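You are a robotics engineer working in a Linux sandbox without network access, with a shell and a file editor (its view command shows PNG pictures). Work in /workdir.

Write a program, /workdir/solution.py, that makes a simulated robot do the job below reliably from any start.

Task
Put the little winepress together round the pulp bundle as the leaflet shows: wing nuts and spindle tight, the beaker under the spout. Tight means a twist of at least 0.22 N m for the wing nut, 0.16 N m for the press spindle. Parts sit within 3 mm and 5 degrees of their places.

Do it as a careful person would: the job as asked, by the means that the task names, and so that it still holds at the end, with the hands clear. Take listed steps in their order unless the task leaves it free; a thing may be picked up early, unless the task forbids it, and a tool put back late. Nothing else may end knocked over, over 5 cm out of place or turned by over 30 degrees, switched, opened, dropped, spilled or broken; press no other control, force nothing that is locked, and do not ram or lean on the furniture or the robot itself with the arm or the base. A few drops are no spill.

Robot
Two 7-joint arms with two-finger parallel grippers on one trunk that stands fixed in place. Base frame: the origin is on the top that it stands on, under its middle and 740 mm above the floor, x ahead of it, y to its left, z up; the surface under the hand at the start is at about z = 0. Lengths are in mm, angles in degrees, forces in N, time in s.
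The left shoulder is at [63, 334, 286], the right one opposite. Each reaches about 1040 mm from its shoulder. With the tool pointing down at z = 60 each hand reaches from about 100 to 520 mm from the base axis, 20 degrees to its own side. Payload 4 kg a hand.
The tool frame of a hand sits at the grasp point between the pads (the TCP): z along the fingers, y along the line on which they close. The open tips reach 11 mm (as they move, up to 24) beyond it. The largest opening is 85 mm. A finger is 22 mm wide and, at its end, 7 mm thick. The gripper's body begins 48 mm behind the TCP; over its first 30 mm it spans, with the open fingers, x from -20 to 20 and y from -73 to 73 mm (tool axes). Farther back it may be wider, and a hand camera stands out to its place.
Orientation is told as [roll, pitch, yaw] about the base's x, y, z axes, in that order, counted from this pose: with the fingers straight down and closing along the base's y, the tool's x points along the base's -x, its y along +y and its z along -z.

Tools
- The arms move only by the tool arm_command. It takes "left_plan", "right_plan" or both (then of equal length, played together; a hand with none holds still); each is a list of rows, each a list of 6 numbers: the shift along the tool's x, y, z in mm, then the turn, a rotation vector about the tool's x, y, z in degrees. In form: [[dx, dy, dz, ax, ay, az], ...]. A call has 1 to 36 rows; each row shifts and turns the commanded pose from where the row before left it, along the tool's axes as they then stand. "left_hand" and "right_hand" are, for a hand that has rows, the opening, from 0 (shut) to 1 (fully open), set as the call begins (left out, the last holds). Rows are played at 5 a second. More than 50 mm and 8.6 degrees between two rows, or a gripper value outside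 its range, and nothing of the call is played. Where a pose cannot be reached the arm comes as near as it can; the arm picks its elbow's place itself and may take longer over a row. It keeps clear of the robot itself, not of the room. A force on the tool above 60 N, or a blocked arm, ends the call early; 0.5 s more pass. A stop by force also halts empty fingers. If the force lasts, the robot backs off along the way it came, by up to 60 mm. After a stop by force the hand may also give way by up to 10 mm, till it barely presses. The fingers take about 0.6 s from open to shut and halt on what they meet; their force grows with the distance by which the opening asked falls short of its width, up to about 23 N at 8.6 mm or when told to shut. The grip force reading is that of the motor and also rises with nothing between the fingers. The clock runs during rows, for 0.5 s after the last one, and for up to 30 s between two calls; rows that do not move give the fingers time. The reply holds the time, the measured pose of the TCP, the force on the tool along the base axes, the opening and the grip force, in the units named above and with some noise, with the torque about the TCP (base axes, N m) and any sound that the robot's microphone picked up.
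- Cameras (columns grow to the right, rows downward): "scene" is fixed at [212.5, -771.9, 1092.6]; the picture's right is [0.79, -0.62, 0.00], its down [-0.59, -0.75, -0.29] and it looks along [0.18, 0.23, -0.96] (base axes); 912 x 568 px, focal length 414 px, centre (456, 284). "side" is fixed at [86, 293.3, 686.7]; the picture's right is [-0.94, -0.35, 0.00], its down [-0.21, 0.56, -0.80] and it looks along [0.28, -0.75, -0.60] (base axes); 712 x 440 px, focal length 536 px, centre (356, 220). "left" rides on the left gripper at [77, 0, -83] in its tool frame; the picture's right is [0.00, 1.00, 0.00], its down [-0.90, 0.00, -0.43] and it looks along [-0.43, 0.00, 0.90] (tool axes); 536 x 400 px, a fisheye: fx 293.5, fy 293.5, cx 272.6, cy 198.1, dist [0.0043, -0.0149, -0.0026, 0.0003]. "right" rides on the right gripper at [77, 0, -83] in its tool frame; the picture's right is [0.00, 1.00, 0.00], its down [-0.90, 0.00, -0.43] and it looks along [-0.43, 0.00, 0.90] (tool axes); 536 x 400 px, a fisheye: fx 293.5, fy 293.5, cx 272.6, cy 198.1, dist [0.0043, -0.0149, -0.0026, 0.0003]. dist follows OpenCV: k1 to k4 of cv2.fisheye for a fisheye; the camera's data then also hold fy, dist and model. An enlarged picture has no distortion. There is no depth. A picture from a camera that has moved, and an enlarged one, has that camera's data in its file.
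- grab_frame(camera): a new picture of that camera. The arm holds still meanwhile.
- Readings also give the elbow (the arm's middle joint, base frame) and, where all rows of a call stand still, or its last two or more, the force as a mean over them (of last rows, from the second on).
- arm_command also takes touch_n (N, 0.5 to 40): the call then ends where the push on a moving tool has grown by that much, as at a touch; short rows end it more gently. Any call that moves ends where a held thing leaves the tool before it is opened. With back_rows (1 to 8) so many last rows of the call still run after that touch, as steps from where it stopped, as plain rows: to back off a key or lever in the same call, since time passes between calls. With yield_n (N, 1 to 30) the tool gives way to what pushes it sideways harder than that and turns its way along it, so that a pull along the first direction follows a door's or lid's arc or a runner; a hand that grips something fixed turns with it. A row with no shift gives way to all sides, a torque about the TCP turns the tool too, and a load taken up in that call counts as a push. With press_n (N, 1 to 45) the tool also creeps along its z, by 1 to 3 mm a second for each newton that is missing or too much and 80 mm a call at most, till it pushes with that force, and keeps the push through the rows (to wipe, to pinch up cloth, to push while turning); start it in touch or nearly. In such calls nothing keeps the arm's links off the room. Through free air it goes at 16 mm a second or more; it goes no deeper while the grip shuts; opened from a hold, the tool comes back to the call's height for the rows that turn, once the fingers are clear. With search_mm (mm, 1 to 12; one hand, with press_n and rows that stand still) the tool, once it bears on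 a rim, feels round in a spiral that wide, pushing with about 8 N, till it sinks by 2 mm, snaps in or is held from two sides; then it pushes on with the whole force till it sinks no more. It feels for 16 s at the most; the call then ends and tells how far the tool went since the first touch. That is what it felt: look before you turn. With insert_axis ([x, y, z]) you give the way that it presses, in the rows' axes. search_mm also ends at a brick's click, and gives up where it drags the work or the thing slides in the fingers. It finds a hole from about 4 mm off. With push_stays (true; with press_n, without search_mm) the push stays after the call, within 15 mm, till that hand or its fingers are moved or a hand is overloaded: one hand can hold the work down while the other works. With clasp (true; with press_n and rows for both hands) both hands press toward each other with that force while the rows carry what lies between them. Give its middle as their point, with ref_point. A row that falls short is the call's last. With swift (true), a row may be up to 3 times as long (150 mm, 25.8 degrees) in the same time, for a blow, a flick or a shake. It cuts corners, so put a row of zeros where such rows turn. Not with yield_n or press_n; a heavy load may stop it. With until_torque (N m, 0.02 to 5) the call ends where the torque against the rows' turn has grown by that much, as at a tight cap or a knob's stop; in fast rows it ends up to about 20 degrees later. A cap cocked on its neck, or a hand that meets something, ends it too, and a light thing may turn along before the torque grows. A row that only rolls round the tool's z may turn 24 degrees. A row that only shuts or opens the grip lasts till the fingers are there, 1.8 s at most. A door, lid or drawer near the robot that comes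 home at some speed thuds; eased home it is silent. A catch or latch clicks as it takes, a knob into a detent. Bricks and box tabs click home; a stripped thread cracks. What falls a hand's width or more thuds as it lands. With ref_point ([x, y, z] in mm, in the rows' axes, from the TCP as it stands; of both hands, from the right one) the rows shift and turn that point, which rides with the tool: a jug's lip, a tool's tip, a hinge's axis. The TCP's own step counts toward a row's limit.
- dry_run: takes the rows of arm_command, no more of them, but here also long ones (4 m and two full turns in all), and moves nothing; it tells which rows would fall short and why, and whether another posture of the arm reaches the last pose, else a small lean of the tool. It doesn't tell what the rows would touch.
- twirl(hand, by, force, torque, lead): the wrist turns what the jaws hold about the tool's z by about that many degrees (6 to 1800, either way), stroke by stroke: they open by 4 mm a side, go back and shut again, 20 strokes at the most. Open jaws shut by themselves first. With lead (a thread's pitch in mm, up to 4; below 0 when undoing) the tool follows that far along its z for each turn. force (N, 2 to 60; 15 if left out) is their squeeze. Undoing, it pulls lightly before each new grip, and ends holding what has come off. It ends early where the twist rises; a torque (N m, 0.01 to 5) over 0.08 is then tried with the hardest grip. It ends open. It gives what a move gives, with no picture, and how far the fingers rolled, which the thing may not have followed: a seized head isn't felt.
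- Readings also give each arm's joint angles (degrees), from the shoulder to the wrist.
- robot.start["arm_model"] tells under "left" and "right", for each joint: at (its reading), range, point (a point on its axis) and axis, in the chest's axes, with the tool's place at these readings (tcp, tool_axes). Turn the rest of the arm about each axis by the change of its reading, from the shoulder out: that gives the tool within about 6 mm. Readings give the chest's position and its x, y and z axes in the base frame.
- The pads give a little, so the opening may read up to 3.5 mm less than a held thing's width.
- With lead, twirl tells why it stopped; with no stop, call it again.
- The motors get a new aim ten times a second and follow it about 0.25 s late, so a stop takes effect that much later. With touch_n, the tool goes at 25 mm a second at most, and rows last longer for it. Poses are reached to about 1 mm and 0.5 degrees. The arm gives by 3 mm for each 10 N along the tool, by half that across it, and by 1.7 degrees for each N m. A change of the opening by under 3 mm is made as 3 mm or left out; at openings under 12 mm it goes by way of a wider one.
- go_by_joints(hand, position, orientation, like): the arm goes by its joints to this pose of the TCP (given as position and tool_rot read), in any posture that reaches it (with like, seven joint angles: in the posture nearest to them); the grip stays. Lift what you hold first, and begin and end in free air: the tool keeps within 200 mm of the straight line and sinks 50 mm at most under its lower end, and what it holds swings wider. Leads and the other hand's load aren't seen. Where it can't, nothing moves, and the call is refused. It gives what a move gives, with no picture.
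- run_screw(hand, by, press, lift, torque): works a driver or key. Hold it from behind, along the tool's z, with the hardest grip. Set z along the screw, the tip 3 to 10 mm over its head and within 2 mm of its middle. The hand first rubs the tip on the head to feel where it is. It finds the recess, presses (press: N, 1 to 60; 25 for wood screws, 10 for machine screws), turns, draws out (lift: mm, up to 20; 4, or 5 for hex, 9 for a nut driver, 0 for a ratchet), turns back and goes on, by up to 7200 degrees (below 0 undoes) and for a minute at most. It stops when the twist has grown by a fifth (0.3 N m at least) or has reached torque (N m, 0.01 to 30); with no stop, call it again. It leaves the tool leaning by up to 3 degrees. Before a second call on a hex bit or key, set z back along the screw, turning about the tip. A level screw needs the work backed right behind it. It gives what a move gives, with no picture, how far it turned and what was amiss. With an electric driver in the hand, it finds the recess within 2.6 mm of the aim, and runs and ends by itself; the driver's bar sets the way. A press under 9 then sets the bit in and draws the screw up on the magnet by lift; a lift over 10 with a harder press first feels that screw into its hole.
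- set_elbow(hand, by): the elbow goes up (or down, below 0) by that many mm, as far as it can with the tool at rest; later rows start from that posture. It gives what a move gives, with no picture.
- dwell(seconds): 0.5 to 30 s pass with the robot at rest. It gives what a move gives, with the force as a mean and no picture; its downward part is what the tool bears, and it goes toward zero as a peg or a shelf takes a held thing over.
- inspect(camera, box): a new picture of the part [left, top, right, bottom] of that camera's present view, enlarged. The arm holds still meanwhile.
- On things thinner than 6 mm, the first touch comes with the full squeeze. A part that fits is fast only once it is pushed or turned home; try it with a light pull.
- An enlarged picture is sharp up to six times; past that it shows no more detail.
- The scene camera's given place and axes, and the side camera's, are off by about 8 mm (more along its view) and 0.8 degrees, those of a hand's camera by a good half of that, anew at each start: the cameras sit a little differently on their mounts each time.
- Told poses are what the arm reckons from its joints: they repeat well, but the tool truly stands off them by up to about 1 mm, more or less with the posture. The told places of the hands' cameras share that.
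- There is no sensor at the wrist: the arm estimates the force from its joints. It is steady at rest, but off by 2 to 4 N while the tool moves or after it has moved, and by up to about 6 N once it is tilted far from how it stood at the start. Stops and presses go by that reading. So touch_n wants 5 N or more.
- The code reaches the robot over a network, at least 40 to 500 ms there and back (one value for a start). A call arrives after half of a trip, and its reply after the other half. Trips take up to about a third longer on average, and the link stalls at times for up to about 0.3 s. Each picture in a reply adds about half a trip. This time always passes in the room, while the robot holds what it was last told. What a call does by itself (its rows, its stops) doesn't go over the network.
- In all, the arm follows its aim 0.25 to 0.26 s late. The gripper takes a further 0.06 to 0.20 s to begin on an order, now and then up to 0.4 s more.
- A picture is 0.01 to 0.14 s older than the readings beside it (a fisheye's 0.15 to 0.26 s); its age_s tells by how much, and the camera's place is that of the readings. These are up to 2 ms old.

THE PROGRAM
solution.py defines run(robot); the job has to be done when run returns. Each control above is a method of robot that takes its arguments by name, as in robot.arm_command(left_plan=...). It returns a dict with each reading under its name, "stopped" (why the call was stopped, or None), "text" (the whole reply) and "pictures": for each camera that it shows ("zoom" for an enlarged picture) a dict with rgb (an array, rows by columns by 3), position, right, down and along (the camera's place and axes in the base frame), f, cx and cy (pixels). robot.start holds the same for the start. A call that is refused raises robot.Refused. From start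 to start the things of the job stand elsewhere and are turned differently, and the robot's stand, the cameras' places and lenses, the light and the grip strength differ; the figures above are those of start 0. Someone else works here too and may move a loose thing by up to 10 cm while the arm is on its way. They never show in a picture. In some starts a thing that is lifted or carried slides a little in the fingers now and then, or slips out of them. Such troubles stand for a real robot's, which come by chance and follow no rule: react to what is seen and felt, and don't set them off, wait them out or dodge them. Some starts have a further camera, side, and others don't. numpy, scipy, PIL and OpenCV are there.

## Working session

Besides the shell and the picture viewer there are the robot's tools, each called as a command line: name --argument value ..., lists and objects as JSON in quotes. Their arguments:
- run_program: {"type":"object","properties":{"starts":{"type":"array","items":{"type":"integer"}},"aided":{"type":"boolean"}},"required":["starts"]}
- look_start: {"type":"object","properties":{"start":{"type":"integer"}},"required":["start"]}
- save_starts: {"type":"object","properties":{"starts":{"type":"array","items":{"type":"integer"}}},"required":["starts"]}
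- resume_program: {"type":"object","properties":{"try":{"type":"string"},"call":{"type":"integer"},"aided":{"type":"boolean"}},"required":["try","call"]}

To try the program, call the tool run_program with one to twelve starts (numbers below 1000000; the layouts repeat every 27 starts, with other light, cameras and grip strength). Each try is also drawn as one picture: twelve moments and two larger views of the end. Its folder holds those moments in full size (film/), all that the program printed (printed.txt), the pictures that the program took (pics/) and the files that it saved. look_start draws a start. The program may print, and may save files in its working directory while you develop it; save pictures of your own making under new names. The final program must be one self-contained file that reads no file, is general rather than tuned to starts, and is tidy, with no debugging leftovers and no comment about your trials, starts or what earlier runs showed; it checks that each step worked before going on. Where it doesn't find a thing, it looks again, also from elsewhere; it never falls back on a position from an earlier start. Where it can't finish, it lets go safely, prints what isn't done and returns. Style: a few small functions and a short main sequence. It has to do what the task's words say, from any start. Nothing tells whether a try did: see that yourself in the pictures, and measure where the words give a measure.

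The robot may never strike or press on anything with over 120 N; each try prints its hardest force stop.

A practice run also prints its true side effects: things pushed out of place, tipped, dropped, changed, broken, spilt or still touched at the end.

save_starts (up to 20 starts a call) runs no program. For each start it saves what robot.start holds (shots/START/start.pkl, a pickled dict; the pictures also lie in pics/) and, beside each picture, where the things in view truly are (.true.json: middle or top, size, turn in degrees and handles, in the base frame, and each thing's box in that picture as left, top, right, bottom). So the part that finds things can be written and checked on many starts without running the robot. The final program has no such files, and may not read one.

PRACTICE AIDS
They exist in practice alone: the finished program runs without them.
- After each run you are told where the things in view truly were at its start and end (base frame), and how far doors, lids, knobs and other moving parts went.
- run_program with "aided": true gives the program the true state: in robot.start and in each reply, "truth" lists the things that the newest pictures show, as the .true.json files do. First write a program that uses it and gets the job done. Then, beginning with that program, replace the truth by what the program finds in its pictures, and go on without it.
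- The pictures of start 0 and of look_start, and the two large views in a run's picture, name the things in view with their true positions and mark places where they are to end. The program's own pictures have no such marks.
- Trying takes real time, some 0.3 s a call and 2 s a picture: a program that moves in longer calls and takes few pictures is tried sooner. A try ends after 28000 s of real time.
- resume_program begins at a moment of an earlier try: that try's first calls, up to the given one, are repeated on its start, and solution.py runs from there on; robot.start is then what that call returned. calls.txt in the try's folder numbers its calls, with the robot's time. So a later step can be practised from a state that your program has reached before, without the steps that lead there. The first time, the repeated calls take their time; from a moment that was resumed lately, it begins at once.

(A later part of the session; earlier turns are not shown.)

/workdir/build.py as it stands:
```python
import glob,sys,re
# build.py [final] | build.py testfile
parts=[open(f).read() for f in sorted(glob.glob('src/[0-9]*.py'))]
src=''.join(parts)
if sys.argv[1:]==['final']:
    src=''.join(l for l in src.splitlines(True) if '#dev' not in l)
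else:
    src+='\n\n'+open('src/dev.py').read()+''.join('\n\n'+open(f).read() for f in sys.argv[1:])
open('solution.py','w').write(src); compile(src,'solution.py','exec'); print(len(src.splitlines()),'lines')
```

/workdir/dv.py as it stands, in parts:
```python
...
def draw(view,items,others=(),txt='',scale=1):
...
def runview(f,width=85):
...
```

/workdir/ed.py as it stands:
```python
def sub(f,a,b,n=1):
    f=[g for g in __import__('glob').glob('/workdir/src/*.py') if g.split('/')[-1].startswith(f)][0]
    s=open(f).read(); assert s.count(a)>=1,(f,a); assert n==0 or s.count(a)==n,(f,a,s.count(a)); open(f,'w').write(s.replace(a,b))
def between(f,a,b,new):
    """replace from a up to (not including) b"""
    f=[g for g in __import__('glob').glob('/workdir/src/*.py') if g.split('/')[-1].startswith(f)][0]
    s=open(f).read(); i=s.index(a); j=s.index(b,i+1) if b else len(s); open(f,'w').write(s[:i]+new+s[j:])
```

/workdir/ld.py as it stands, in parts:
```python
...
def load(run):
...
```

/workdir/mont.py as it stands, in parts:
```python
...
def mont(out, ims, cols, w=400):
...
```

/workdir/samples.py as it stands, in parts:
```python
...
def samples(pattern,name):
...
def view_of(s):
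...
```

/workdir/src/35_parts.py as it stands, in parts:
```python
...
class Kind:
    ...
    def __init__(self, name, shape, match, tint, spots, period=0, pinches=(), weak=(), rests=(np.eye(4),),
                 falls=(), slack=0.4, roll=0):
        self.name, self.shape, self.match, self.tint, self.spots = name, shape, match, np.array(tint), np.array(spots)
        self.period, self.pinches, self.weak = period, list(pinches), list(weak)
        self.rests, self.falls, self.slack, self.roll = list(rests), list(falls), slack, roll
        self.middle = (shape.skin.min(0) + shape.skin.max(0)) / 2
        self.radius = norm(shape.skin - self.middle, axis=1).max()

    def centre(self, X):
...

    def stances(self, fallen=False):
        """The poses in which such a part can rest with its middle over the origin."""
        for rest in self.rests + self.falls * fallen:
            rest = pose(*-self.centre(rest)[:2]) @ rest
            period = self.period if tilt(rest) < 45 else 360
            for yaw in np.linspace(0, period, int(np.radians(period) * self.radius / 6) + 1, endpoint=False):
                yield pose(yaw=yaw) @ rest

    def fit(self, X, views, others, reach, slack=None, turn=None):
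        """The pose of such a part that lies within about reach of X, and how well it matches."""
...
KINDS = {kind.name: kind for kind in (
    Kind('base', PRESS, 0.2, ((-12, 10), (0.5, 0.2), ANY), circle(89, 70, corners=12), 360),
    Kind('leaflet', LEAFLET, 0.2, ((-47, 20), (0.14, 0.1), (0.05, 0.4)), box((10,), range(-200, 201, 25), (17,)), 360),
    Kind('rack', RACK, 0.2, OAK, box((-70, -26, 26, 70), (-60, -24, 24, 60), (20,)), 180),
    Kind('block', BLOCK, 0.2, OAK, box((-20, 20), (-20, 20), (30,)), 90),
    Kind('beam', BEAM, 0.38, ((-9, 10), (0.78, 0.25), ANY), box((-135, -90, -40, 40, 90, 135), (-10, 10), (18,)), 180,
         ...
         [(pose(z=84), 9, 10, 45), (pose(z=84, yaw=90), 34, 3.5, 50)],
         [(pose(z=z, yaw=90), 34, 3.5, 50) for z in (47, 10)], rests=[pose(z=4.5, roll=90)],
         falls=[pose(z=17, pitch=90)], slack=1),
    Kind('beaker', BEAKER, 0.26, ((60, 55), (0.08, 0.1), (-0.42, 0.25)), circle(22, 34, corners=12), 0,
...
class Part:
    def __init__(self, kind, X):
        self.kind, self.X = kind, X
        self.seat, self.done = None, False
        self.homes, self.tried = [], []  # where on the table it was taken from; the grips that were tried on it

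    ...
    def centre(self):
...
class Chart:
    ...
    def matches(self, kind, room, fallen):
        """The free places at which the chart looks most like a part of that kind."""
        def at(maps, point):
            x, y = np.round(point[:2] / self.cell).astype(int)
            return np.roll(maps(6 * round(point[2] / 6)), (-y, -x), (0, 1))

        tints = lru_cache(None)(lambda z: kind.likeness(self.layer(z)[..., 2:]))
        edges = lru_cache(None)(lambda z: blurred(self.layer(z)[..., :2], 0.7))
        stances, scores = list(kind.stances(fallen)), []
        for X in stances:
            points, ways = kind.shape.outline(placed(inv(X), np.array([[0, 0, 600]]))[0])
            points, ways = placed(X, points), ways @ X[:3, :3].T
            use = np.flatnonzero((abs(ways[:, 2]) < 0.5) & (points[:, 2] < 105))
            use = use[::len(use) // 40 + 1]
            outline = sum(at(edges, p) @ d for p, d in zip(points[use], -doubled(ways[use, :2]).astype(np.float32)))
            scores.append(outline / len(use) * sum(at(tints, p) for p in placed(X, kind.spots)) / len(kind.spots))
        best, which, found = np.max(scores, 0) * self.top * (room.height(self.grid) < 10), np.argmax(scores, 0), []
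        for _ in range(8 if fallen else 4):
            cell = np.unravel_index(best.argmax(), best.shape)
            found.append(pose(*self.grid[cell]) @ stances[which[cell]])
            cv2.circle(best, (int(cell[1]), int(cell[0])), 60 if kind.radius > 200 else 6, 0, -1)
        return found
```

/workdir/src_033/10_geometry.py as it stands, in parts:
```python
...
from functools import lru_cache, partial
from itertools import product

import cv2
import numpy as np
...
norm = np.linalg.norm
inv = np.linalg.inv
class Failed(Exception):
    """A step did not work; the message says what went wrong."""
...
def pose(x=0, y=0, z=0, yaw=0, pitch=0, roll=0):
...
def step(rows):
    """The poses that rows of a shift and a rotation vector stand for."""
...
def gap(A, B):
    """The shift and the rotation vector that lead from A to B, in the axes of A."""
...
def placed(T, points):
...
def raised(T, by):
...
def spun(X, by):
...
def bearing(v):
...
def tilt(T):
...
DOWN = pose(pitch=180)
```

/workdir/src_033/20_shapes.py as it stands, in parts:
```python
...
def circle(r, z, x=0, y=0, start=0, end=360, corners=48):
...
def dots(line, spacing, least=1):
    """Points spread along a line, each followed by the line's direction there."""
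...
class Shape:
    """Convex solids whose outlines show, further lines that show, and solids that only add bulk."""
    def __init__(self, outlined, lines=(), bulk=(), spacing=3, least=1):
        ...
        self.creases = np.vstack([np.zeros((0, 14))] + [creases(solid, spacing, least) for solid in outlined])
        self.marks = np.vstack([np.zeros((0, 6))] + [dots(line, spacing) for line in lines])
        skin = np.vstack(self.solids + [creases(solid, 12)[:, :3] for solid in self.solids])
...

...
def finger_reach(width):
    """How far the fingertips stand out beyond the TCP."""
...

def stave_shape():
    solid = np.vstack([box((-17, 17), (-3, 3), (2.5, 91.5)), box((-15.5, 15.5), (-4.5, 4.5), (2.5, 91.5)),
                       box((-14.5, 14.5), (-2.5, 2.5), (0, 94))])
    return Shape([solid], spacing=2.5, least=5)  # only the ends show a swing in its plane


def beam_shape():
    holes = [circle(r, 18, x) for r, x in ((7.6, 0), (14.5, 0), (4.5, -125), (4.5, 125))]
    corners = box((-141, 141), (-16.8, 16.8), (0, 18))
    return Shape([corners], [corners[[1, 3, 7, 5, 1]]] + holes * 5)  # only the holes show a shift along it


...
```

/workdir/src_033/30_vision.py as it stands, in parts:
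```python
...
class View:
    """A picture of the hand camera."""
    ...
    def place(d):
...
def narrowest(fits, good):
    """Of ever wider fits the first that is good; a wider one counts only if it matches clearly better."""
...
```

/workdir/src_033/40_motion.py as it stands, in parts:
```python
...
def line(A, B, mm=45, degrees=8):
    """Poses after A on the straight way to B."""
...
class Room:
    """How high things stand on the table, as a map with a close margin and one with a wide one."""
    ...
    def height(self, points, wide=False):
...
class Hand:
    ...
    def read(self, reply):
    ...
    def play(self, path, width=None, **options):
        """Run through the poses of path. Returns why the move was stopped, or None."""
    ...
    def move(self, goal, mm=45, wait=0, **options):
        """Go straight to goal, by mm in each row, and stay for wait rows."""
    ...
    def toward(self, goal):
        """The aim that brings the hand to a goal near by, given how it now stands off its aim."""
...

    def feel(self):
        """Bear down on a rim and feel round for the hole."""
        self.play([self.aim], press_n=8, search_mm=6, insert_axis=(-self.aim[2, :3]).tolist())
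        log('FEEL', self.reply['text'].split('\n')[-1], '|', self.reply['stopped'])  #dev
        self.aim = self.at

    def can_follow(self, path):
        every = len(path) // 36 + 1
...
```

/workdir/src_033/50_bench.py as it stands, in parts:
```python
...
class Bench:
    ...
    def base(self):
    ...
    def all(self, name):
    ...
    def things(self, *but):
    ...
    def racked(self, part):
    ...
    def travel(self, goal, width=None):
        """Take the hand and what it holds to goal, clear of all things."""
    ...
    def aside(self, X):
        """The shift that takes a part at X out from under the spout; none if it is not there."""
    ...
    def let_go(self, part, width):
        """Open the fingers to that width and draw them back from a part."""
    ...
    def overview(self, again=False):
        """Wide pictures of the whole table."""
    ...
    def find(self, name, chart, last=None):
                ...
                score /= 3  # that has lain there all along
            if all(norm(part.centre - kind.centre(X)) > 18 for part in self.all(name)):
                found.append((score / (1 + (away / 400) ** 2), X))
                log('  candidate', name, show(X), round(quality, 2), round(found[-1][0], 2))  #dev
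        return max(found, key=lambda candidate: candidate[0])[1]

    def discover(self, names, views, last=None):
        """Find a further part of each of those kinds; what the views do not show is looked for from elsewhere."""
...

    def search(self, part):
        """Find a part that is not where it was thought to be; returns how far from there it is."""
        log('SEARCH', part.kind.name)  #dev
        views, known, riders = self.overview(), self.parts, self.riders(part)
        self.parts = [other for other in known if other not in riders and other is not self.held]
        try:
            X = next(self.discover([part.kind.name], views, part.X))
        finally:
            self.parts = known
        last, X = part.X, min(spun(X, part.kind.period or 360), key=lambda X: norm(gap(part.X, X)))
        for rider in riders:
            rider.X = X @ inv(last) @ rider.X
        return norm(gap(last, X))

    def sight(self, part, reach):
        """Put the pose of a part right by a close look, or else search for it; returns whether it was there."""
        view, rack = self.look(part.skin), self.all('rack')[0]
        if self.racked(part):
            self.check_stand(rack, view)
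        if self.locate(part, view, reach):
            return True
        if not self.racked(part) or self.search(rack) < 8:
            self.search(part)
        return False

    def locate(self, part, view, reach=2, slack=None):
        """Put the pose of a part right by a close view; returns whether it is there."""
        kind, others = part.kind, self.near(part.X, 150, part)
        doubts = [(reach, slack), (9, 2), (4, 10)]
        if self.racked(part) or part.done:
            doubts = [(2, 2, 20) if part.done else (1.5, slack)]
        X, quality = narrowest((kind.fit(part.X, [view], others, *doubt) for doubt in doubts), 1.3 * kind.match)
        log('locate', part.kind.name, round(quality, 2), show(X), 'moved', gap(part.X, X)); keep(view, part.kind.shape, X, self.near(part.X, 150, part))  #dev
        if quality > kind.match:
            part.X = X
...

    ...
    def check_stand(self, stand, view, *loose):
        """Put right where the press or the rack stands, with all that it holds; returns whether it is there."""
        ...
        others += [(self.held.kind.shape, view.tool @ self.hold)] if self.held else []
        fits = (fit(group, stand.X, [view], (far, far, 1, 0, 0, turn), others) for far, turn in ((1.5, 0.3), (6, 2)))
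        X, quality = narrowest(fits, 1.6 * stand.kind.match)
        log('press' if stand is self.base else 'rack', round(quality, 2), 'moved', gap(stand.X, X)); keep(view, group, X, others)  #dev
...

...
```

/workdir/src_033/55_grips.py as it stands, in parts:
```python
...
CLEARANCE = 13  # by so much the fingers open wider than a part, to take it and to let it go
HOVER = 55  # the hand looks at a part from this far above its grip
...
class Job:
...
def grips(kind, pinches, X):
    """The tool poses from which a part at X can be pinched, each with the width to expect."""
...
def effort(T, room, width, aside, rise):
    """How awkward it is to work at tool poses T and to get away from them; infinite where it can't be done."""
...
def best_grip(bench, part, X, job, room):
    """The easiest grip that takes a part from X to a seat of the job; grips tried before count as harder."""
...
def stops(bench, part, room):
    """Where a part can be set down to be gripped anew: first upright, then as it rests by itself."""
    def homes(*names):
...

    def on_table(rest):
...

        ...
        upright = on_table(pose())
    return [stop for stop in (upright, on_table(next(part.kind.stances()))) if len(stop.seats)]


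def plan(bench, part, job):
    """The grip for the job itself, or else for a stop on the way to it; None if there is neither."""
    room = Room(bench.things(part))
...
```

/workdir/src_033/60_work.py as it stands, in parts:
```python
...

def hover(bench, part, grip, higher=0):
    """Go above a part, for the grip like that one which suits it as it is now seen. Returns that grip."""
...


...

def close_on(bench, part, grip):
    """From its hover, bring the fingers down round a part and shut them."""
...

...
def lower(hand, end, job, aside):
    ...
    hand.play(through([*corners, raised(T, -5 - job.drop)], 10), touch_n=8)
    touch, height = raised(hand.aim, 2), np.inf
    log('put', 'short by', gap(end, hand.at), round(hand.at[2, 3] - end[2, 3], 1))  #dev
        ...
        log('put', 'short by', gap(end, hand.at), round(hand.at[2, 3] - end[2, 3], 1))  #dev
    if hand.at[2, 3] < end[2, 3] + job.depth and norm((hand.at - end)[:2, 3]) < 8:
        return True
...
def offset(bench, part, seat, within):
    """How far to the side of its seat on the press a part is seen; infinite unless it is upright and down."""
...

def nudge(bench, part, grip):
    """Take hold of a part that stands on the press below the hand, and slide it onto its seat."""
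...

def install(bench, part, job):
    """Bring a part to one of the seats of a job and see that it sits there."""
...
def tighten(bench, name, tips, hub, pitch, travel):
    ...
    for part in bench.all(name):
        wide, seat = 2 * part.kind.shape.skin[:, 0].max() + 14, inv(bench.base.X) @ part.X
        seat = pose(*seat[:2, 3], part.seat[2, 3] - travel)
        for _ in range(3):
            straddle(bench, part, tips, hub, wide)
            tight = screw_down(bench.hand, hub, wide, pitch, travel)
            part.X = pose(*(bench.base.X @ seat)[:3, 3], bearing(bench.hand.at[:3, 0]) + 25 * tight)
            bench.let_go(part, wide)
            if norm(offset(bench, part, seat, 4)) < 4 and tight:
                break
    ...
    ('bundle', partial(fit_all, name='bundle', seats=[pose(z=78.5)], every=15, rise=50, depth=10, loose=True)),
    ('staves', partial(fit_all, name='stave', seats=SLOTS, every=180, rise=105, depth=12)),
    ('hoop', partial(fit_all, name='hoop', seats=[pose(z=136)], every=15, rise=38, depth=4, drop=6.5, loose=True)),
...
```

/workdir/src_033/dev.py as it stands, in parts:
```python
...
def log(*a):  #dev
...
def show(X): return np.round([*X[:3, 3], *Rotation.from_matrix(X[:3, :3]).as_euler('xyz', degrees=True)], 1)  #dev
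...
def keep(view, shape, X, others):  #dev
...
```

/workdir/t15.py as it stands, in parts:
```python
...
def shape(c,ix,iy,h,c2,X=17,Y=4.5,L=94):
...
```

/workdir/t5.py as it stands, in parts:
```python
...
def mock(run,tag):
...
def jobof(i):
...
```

```bash
cd /workdir && cat > e4.py <<'EOF'
from ed import *
between('20','def stave_shape','def beam_shape','''def stave_shape():
    def octagon(x, y, corner, z):
        half = np.array([(x - corner, -y, z), (x, corner - y, z), (x, y - corner, z), (x - corner, y, z)])
        return half, half * (-1, 1, 1)

    top = octagon(15.4, 3.1, 1.9, 94)
    solid = np.vstack([*octagon(15.4, 3.1, 1.9, 0), *octagon(17.4, 4.5, 2.2, 2.1), *octagon(17.4, 4.5, 2.2, 91.9), *top])
    return Shape([solid], top * 5, spacing=2.5, least=4)  # only the ends show a swing in its plane


''')
sub('20',"""        self.marks = np.vstack([np.zeros((0, 6))] + [dots(line, spacing) for line in lines])""","""        self.marks = np.vstack([np.zeros((0, 6))] + [dots(line, spacing, least) for line in lines])""")
sub('20',"top * 5, spacing","top * 4, spacing")
sub('60',"rise=105, depth=12","rise=105, depth=7")
EOF
python3 e4.py; cat > t16.py <<'EOF'
exec(open('samples.py').read())
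A=[s for s in samples('033_*','stave') if s['mode']=='locate']
k=KINDS['stave']; out={'seated':[],'racked':[]}
for s in A:
    seated=s['prior'][2,3]>40
    if not seated and int(s['t'])%3: continue
    d='runs/'+s['run']; tags=[t for t in re.findall(r'STATE (\w+) t ([\d.]+)',open(d+'/log.txt').read()) if float(t[1])<s['t']-1]
    st=pickle.load(open(f'{d}/state_{tags[-1][0]}.pkl','rb'))[0]
    P=[(KINDS[n],X) for n,X,*_ in st]; me=min((p for p in P if p[0] is k),key=lambda p:norm((p[1]-s['prior'])[:3,3])) if not seated else None
    others=[(kk.shape,X) for kk,X in P if norm((X-s['prior'])[:2,3])<200 and (me is None or X is not me[1])]
    v=view_of(s); X,q=narrowest((k.fit(s['prior'],[v],others,*dd) for dd in ([(2,1.5),(9,2),(4,10)] if seated else [(1.5,None)])),1.3*k.match)
    out['seated' if seated else 'racked'].append((round(q,2),s['q'],s['run'][-2:],s['t']))
for n,v in out.items(): print(n,len(v),np.median([x[0] for x in v]),np.median([x[1] for x in v]),sorted(v)[:10])
EOF
time python3 t16.py
```

```text
seated 91 0.48 0.48 [(0, 0.44, '72', 310.4), (0, 0.48, '72', 134.0), (0, 0.48, '72', 405.2), (0, 0.49, '72', 241.7), (0, 0.49, '72', 275.7), (0, 0.53, '72', 206.2), (0.34, 0.34, '69', 502.6), (0.36, 0.42, '71', 500.8), (0.38, 0.41, '86', 377.1), (0.4, 0.44, '70', 147.6)]
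racked 61 0.51 0.55 [(0.23, 0.52, '72', 348.7), (0.35, 0.51, '67', 366.8), (0.4, 0.44, '70', 366.0), (0.41, 0.44, '88', 231.1), (0.42, 0.44, '70', 405.5), (0.44, 0.52, '70', 258.9), (0.46, 0.42, '67', 174.7), (0.46, 0.46, '93', 156.4), (0.46, 0.47, '93', 225.9), (0.47, 0.45, '86', 384.4)]
real	0m19.829s
user	0m18.103s
sys	0m0.969s
```

```bash
cd /workdir && cat > e5.py <<'EOF'
from ed import *
# feel only again where it sank
sub('40','''        """Bear down on a rim and feel round for the hole."""
        self.play([self.aim], press_n=8, search_mm=6, insert_axis=(-self.aim[2, :3]).tolist())
''','''        """Bear down on a rim and feel round for the hole. Returns whether the hand was felt to sink."""
        stopped = self.press([self.aim], search_mm=6)
''')
sub('40',"""        log('FEEL', self.reply['text'].split('\\n')[-1], '|', self.reply['stopped'])  #dev
        self.aim = self.at
""","""        log('FEEL', self.reply['text'].split('\\n')[-1], '|', self.reply['stopped'])  #dev
        return 'sank' in (stopped or '')
""")
sub('40','''    def feel(self):''','''    def press(self, path, **options):
        """Run through the poses of path while bearing down lightly."""
        stopped = self.play(path, press_n=8, insert_axis=(-self.aim[2, :3]).tolist(), **options)
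        self.aim = self.at
        return stopped

    def feel(self):''')
between('60',"    touch, height = raised(hand.aim, 2), np.inf","    if hand.at[2, 3] < end[2, 3] + job.depth and","""    touch = raised(hand.aim, 2)
    log('put', 'short by', gap(end, hand.at), round(hand.at[2, 3] - end[2, 3], 1))  #dev
    for _ in range(3):  # the crossbeam may find one stud at a time
        if hand.at[2, 3] < end[2, 3] + job.depth or aside[:2, 3].any() or not hand.feel():
            break
    if hand.at[2, 3] < touch[2, 3] - 4: log('put', 'short by', gap(end, hand.at), round(hand.at[2, 3] - end[2, 3], 1))  #dev
""")
# tightening
sub('60',"""        wide, seat = 2 * part.kind.shape.skin[:, 0].max() + 14, inv(bench.base.X) @ part.X
        seat = pose(*seat[:2, 3], part.seat[2, 3] - travel)
""","""        wide, seat = 2 * part.kind.shape.skin[:, 0].max() + 14, raised(part.seat, -travel)
""")
sub('60',"""            part.X = pose(*(bench.base.X @ seat)[:3, 3], bearing(bench.hand.at[:3, 0]) + 25 * tight)
""","""            part.X = pose(*bench.hand.at[:2, 3], seat[2, 3], bearing(bench.hand.at[:3, 0]) + 25 * tight)
""")
sub('60',"if norm(offset(bench, part, seat, 4)) < 4 and tight:","if norm(offset(bench, part, seat, 4)) < 8 and tight:")
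# the stand stays on the table
sub('50',"""        fits = (fit(group, stand.X, [view], (far, far, 1, 0, 0, turn), others) for far, turn in ((1.5, 0.3), (6, 2)))
""","""        fits = (fit(group, raised(stand.X, -stand.X[2, 3]), [view], (far, far, 1, 0, 0, turn), others)
                for far, turn in ((1.5, 0.3), (6, 2)))
""")
# leaflet
sub('50',"""            if all(norm(part.centre - kind.centre(X)) > 18 for part in self.all(name)):
""","""            if name == 'leaflet' and X[:2, 0] @ X[:2, 3] < 300:
                continue  # it stands behind the work and faces the robot
            if all(norm(part.centre - kind.centre(X)) > 18 for part in self.all(name)):
""")
# searching
sub('35',"""    def stances(self, fallen=False):
        \"\"\"The poses in which such a part can rest with its middle over the origin.\"\"\"
        for rest in self.rests + self.falls * fallen:
            rest = pose(*-self.centre(rest)[:2]) @ rest
            period = self.period if tilt(rest) < 45 else 360
            for yaw in np.linspace(0, period, int(np.radians(period) * self.radius / 6) + 1, endpoint=False):
""","""    def stances(self, fallen, spacing):
        \"\"\"The poses in which such a part can rest with its middle over the origin; its ends lie so far apart.\"\"\"
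        for rest in self.rests + self.falls * fallen:
            period = self.period if tilt(rest) < 45 else 360
            for yaw in np.linspace(0, period, int(np.radians(period) * self.radius / spacing) + 1, endpoint=False):
""")
sub('35',"""        self.rests, self.falls, self.slack, self.roll = list(rests), list(falls), slack, roll
        self.middle = (shape.skin.min(0) + shape.skin.max(0)) / 2
        self.radius = norm(shape.skin - self.middle, axis=1).max()
""","""        self.middle, self.slack, self.roll = (shape.skin.min(0) + shape.skin.max(0)) / 2, slack, roll
        self.radius = norm(shape.skin - self.middle, axis=1).max()
        self.rests, self.falls = ([pose(*-self.centre(X)[:2]) @ X for X in ways] for ways in (rests, falls))
""")
sub('35',"list(kind.stances(fallen)), []","list(kind.stances(fallen, 6)), []")
sub('35',"""         [(pose(z=z, yaw=90), 34, 3.5, 50) for z in (47, 10)], rests=[pose(z=4.5, roll=90)],
         falls=[pose(z=17, pitch=90)], slack=1),""","""         [pinch for z in (47, 10) for pinch in ((pose(z=z), 9, 10, 45), (pose(z=z, yaw=90), 34, 3.5, 50))],
         rests=[pose(z=4.5, roll=90)], falls=[pose(z=17.4, pitch=90)], slack=1),""")
sub('35',"""        self.seat, self.done = None, False
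""","""        self.seat, self.done, self.searches = None, False, 0
""")
between('50',"    def search(self, part):","    def locate(",'''    def search(self, part):
        """Find a part that is not where it was thought to be; returns how far from there it is."""
        log('SEARCH', part.kind.name)  #dev
        part.searches += 1
        if part.searches > 10:
            raise Failed(f'the {part.kind.name} is lost')
        views, known, riders = self.overview(), self.parts, self.riders(part)
        self.parts = [other for other in known if other not in riders and other is not self.held]
        try:
            X = next(self.discover([part.kind.name], views, part.X))
        finally:
            self.parts = known
        if tilt(X) < 45:
            X = min(spun(X, part.kind.period or 360), key=lambda X: norm(gap(part.X, X)))
        before, shift = part.centre, X @ inv(part.X)
        for rider in riders:
            rider.X = shift @ rider.X
        return norm(part.centre - before)

    def sight(self, part, reach):
        """Put the pose of a part right by a close look, or else search for it; returns whether it was there."""
        view, rack, kind = self.look(part.skin), self.all('rack')[0], part.kind
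        if self.racked(part):
            self.check_stand(rack, view)
        if self.locate(part, view, reach):
            return True
        if (not self.racked(part) or self.search(rack) < 8) and self.search(part) < 25:  # it lies in another way
            others, spot = self.near(part.X, 150, part), pose(*part.centre[:2])
            X, quality = max((kind.fit(spot @ X, [view], others, 8) for X in kind.stances(True, 16)), key=itemgetter(1))
            log('restance', round(quality, 2), show(X)); keep(view, kind.shape, X, others)  #dev
            part.X = X if quality > kind.match else part.X
        return False

''')
sub('50',"return max(found, key=lambda candidate: candidate[0])[1]","return max(found, key=itemgetter(0))[1]")
sub('10',"from itertools import product\n","from itertools import product\nfrom operator import itemgetter\n")
sub('55',"""    return [stop for stop in (upright, on_table(next(part.kind.stances()))) if len(stop.seats)]""",
"""    resting = [on_table(rest) for rest in part.kind.rests + part.kind.falls if tilt(rest) > 45 or part.kind.name != 'nut']
    return [stop for stop in (upright, *resting) if len(stop.seats)]""")
between('55',"    resting = [on_table","    return [stop for","""    resting = [on_table(rest) for rest in part.kind.rests + part.kind.falls if tilt(rest) > 45]
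""")
sub('55','"""Where a part can be set down to be gripped anew: first upright, then as it rests by itself."""','"""Where a part can be set down to be gripped anew: first upright, then lying."""')
between('60',"def hover(","def close_on(",'''def hover(bench, part, grip):
    """Go above a part, for the grip like that one which suits it as it is now seen. Returns that grip."""
    kind, X = part.kind, raised(part.X, grip.job.drop / 2 * (part.X[2, 3] > 100))  # the hoop, but no stave with it
    poses = [T for T, width in grips(kind, kind.pinches + kind.weak, X) if width == grip.width]
    T = min(poses, key=lambda T: norm(gap(grip.T, T) * (0.2, 0.2, 0.2, 1, 1, 1)), default=grip.T)
    bench.hand.move(bench.hand.toward(bench.aside(X) @ raised(T, HOVER)), wait=2)
    return grip._replace(T=T)


def drag(bench, part):
    """Draw a part on the table into the open, with the shut fingertips pressed on its top."""
    hand, room = bench.hand, Room(bench.things(part))
    T, shift = plan_drag(bench, part, room)
    log('DRAG', show(T @ DOWN), shift[:2, 3])  #dev
    bench.travel(raised(T, HOVER), 0)
    if hand.move(raised(T, -8), 10, touch_n=6):
        hand.press(line(hand.aim, shift @ hand.aim, 6))
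        part.X = shift @ part.X
    hand.move(raised(hand.aim, HOVER), 20)


def approach(bench, part, job):
    """Hover over a part until two looks agree on its place. Returns the grip for it."""
    for _ in range(3):
        grip = plan(bench, part, job)
        if grip is None:
            break
        part.tried.append(grip.T)
        bench.travel(bench.aside(part.X) @ raised(grip.T, HOVER), 85)
        for look in range(4):
            before, seen = part.centre, bench.sight(part, 2 if look else 4)
            shift = norm(part.centre[:2] - before[:2])
            if not seen or shift > 10:
                break
            grip = hover(bench, part, grip)
            if look and shift < 2.5:
                return grip
    if bench.search(part) < 25 and part.centre[2] < 40:
        drag(bench, part)
    raise Failed(f'the {part.kind.name} cannot be gripped where it lies')


''')
between('55',"def plan(bench",'    """The grip for the job itself','''def plan_drag(bench, part, room):
    """The tool pose at which to touch a part on its top, and the shift that takes it most into the open."""
    def crowding(shift):
        way = placed(step(np.outer(np.arange(1, 7) / 6, gap(np.eye(4), shift))), skin + (0, 0, 3))
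        return (5 * (way[..., 2] < room.height(way)).mean() + (way[-1, :, 2] + 13 < room.height(way[-1], True)).mean()
                + norm(way[-1].mean(0) - bench.base.centre) / 3000)

    skin, ends = part.skin, np.ptp(part.kind.shape.skin, axis=0)
    shift = min((pose(*way) for way in circle(70, 0, corners=16)), key=crowding)
    along = part.X[:2, ends.argmax()] * max(0, ends.max() / 2 - 20)
    T = np.array([pose(*part.centre[:2] + share * along, skin[:, 2].max(), yaw, lean) @ DOWN @ pose(z=-finger_reach(0))
                  for share, yaw, lean in product((0, 1, -1), range(0, 360, 20), (0, 15, -15, 30, -30))])
    costs = sum(effort(poses, room, 0, np.eye(4), HOVER) for poses in (T, shift @ T)) + np.arange(len(T)) / len(T) / 5
    if np.isinf(costs).all():
        raise Failed(f'the {part.kind.name} lies out of reach')
    return T[costs.argmin()], shift


def plan(bench, part, job):
''')
between('60',"def nudge(","def install(",'''def nudge(bench, part, grip, beyond):
    """Take hold of a part that stands on the press below the hand, and slide it onto its seat and so far beyond."""
    hand = bench.hand
    log('NUDGE', beyond)  #dev
    close_on(bench, part, hover(bench, part, grip._replace(T=hand.aim)))
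    for _ in range(3):
        shift = offset(bench, part, grip.seat, grip.job.within) - beyond
        if not 1 < norm(shift) < 12:
            break
        before = hand.at
        hand.move(pose(*-shift) @ hand.aim, 2, wait=1)
        part.X = hand.at @ inv(before) @ part.X
    bench.let_go(part, grip.width + CLEARANCE)


def settle(bench, part, grip):
    """See that a part sits on its seat; one that stands loose there is nudged to its middle."""
    job, beyond = grip.job, np.zeros(2)
    shift = offset(bench, part, grip.seat, job.within)
    for near in (1.7, 2.1, 2.5) * job.loose:
        if near < norm(shift) < 12:
            with suppress(Failed):
                nudge(bench, part, grip, beyond)
            shift = offset(bench, part, grip.seat, job.within)
            beyond = -0.7 * shift.clip(-3, 3)  # it may creep back as it is let go
    if norm(shift) > job.within:
        raise Failed(f'the {part.kind.name} sits badly')
    part.done, part.seat = True, grip.seat


''')
EOF
python3 e5.py && python3 build.py && cat > t17.py <<'EOF'
exec(open('t5.py').read().split("if __name__")[0])
b=mock('033_start73','stave0'); n,job=jobof(2)
p=min((q for q in b.all('stave') if not q.done),key=lambda q:norm(q.X[:2,3]-(206.5,-284.1))); p.homes.append(p.X)
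for X in (pose(391.6,-355.4,17,-77.4,88.8,-69.5),pose(391.6,-355.4,17,-77.4,88.8,-69.5)@pose(z=94,roll=180),pose(391,-353,4.5,90,0,90),pose(391,-357,4.5,90,0,90)):
    p.X=X; t=time.time(); g=plan(b,p,job); print(p.centre,None if g is None else (g.cost,show(g.T@DOWN),g.width,g.job is job,show(g.seat)),time.time()-t)
    try: T,s=plan_drag(b,p,Room(b.things(p))); print('   drag',show(T@DOWN),s[:2,3])
    except Failed as e: print(e)
# restance for the beaker
st=pickle.load(open('runs/033_start72/state_tightspindle0.pkl','rb')); View.error,View.mount=st[1],st[2]
calls=[(int(l.split()[0]),float(l.split()[1])) for l in open('runs/033_start72/calls.txt') if 'inspect' in l]
fs=sorted(glob.glob('runs/033_start72/pics/*_zoom.png'),key=lambda f:int(f.split('/')[-1].split('_')[0])); k=KINDS['beaker']; ims=[]
for f in fs[-6:]:
    v=runview(f); t=time.time(); X,q=max((k.fit(pose(128,-529)@X,[v],(),8) for X in k.stances(True,16)),key=itemgetter(1)); print(q,show(X),k.centre(X),time.time()-t); ims.append(draw(v,[(k.shape,X)]))
mont('my/m.png',ims,3,400)
EOF
python3 t17.py
```

```text
1516 lines
[ 438.2 -361.9   17.3] None 11.652183771133423
   drag [ 466.  -359.4   58.3    0.   -15.  -100. ] [-64.7  26.8]
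[ 438.2 -361.9   17.3] None 11.360484600067139
   drag [ 466.  -359.4   58.3    0.   -15.  -100. ] [-64.7  26.8]
[ 438.  -353.     4.5] None 11.458595514297485
   drag [ 441.1 -347.6   32.2    0.   -15.  -120. ] [-64.7  26.8]
[ 438.  -357.     4.5] None 11.034562826156616
   drag [ 466.1 -350.9   32.2    0.   -15.  -100. ] [-64.7  26.8]
0.2768091676961716 [ 128.2 -513.9   22.    86.3   -0.  -107.2] [ 110.1 -508.3   23.2] 1.1944506168365479
0.2835137547350666 [  92.6 -504.6   22.5   86.2    0.    70.3] [ 110.5 -511.    23.7] 1.213172197341919
0.224790164417996 [  94.6 -499.2   21.9   85.8    0.    66.2] [ 111.9 -506.9   23.3] 1.346090316772461
0.2765076091906962 [ 161.5 -535.3   22.4   86.8    0.  -106.3] [ 143.3 -530.    23.5] 1.2149550914764404
0.2175624142703962 [  90.6 -514.3   22.1   86.1    0.    67.5] [ 108.1 -521.5   23.4] 1.0799334049224854
0.4293920553308848 [ 126.5 -515.6   22.9   86.5    0.  -106.3] [ 108.3 -510.2   24. ] 1.2324879169464111
```

```bash
cd /workdir && cat > t18.py <<'EOF'
exec(open('t5.py').read().split("if __name__")[0])
b=mock('033_start73','stave0'); n,job=jobof(2)
p=min((q for q in b.all('stave') if not q.done),key=lambda q:norm(q.X[:2,3]-(206.5,-284.1))); p.homes.append(p.X)
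for X in (pose(391.6,-355.4,17,-77.4,88.8,-69.5),pose(391.6,-355.4,17,-77.4,88.8,-69.5)@pose(z=94,roll=180),pose(391,-335,17,-77.4,88.8,-69.5),pose(391,-335,4.5,90,0,90)):
    p.X=X; room=Room(b.things(p)); k=p.kind
    opts=list(grips(k,k.pinches+k.weak,X)); print('options',len(opts))
    for w in {w for _,w in opts}:
        T=np.array([T for T,ww in opts if ww==w]); c=effort(T,room,w,np.eye(4),HOVER); print('  w',w,len(T),'feasible',np.isfinite(c).sum(),[show(t@DOWN)[[0,1,4,5]].round().tolist() for t in T[np.isfinite(c)]][:8])
    for s in stops(b,p,room):
        t=time.time(); g=best_grip(b,p,X,s,room); on=[best_grip(b,p,Y,job,room).cost for Y in s.seats]
        print('  stop',len(s.seats),show(s.seats[0]),round(g.cost,2),'onward',np.isfinite(on).sum(),round(time.time()-t,1))
EOF
python3 t18.py
```

```text
options 102
  w 9 102 feasible 0 []
  stop 4 [ 206.3 -283.5    4.7    0.3   -0.5   72.9] inf onward 4 0.1
  stop 48 [342.8  -0.2   4.5  90.    0.    0. ] inf onward 31 1.6
  stop 48 [ 156.1 -729.4   17.4  -30.    90.     0. ] inf onward 32 1.5
options 102
  w 9 102 feasible 0 []
  stop 4 [ 206.3 -283.5    4.7    0.3   -0.5   72.9] inf onward 4 0.1
  stop 48 [342.8  -0.2   4.5  90.    0.    0. ] inf onward 31 1.6
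  stop 48 [ 156.1 -729.4   17.4  -30.    90.     0. ] inf onward 32 1.7
options 102
  w 9 102 feasible 6 [[440.0, -342.0, -20.0, 172.0], [440.0, -342.0, -15.0, 172.0], [439.0, -342.0, -10.0, 172.0], [438.0, -342.0, -5.0, 172.0], [438.0, -342.0, 0.0, 172.0], [437.0, -341.0, 5.0, 172.0]]
  stop 4 [ 206.3 -283.5    4.7    0.3   -0.5   72.9] inf onward 4 0.1
  stop 48 [342.8  -0.2   4.5  90.    0.    0. ] inf onward 31 1.6
  stop 48 [ 390.6 -341.5   17.4   -0.    90.     0. ] 0.32 onward 32 1.7
options 108
  w 34 108 feasible 0 []
  stop 4 [ 206.3 -283.5    4.7    0.3   -0.5   72.9] inf onward 4 0.1
  stop 48 [ 391.  -335.     4.5   90.     0.    90. ] inf onward 31 1.6
  stop 48 [ 391.  -335.    17.4   -0.    90.     0. ] inf onward 32 1.5<sys>:0: UserWarning: Gimbal lock detected. Setting third angle to zero since it is not possible to uniquely determine all angles.
```

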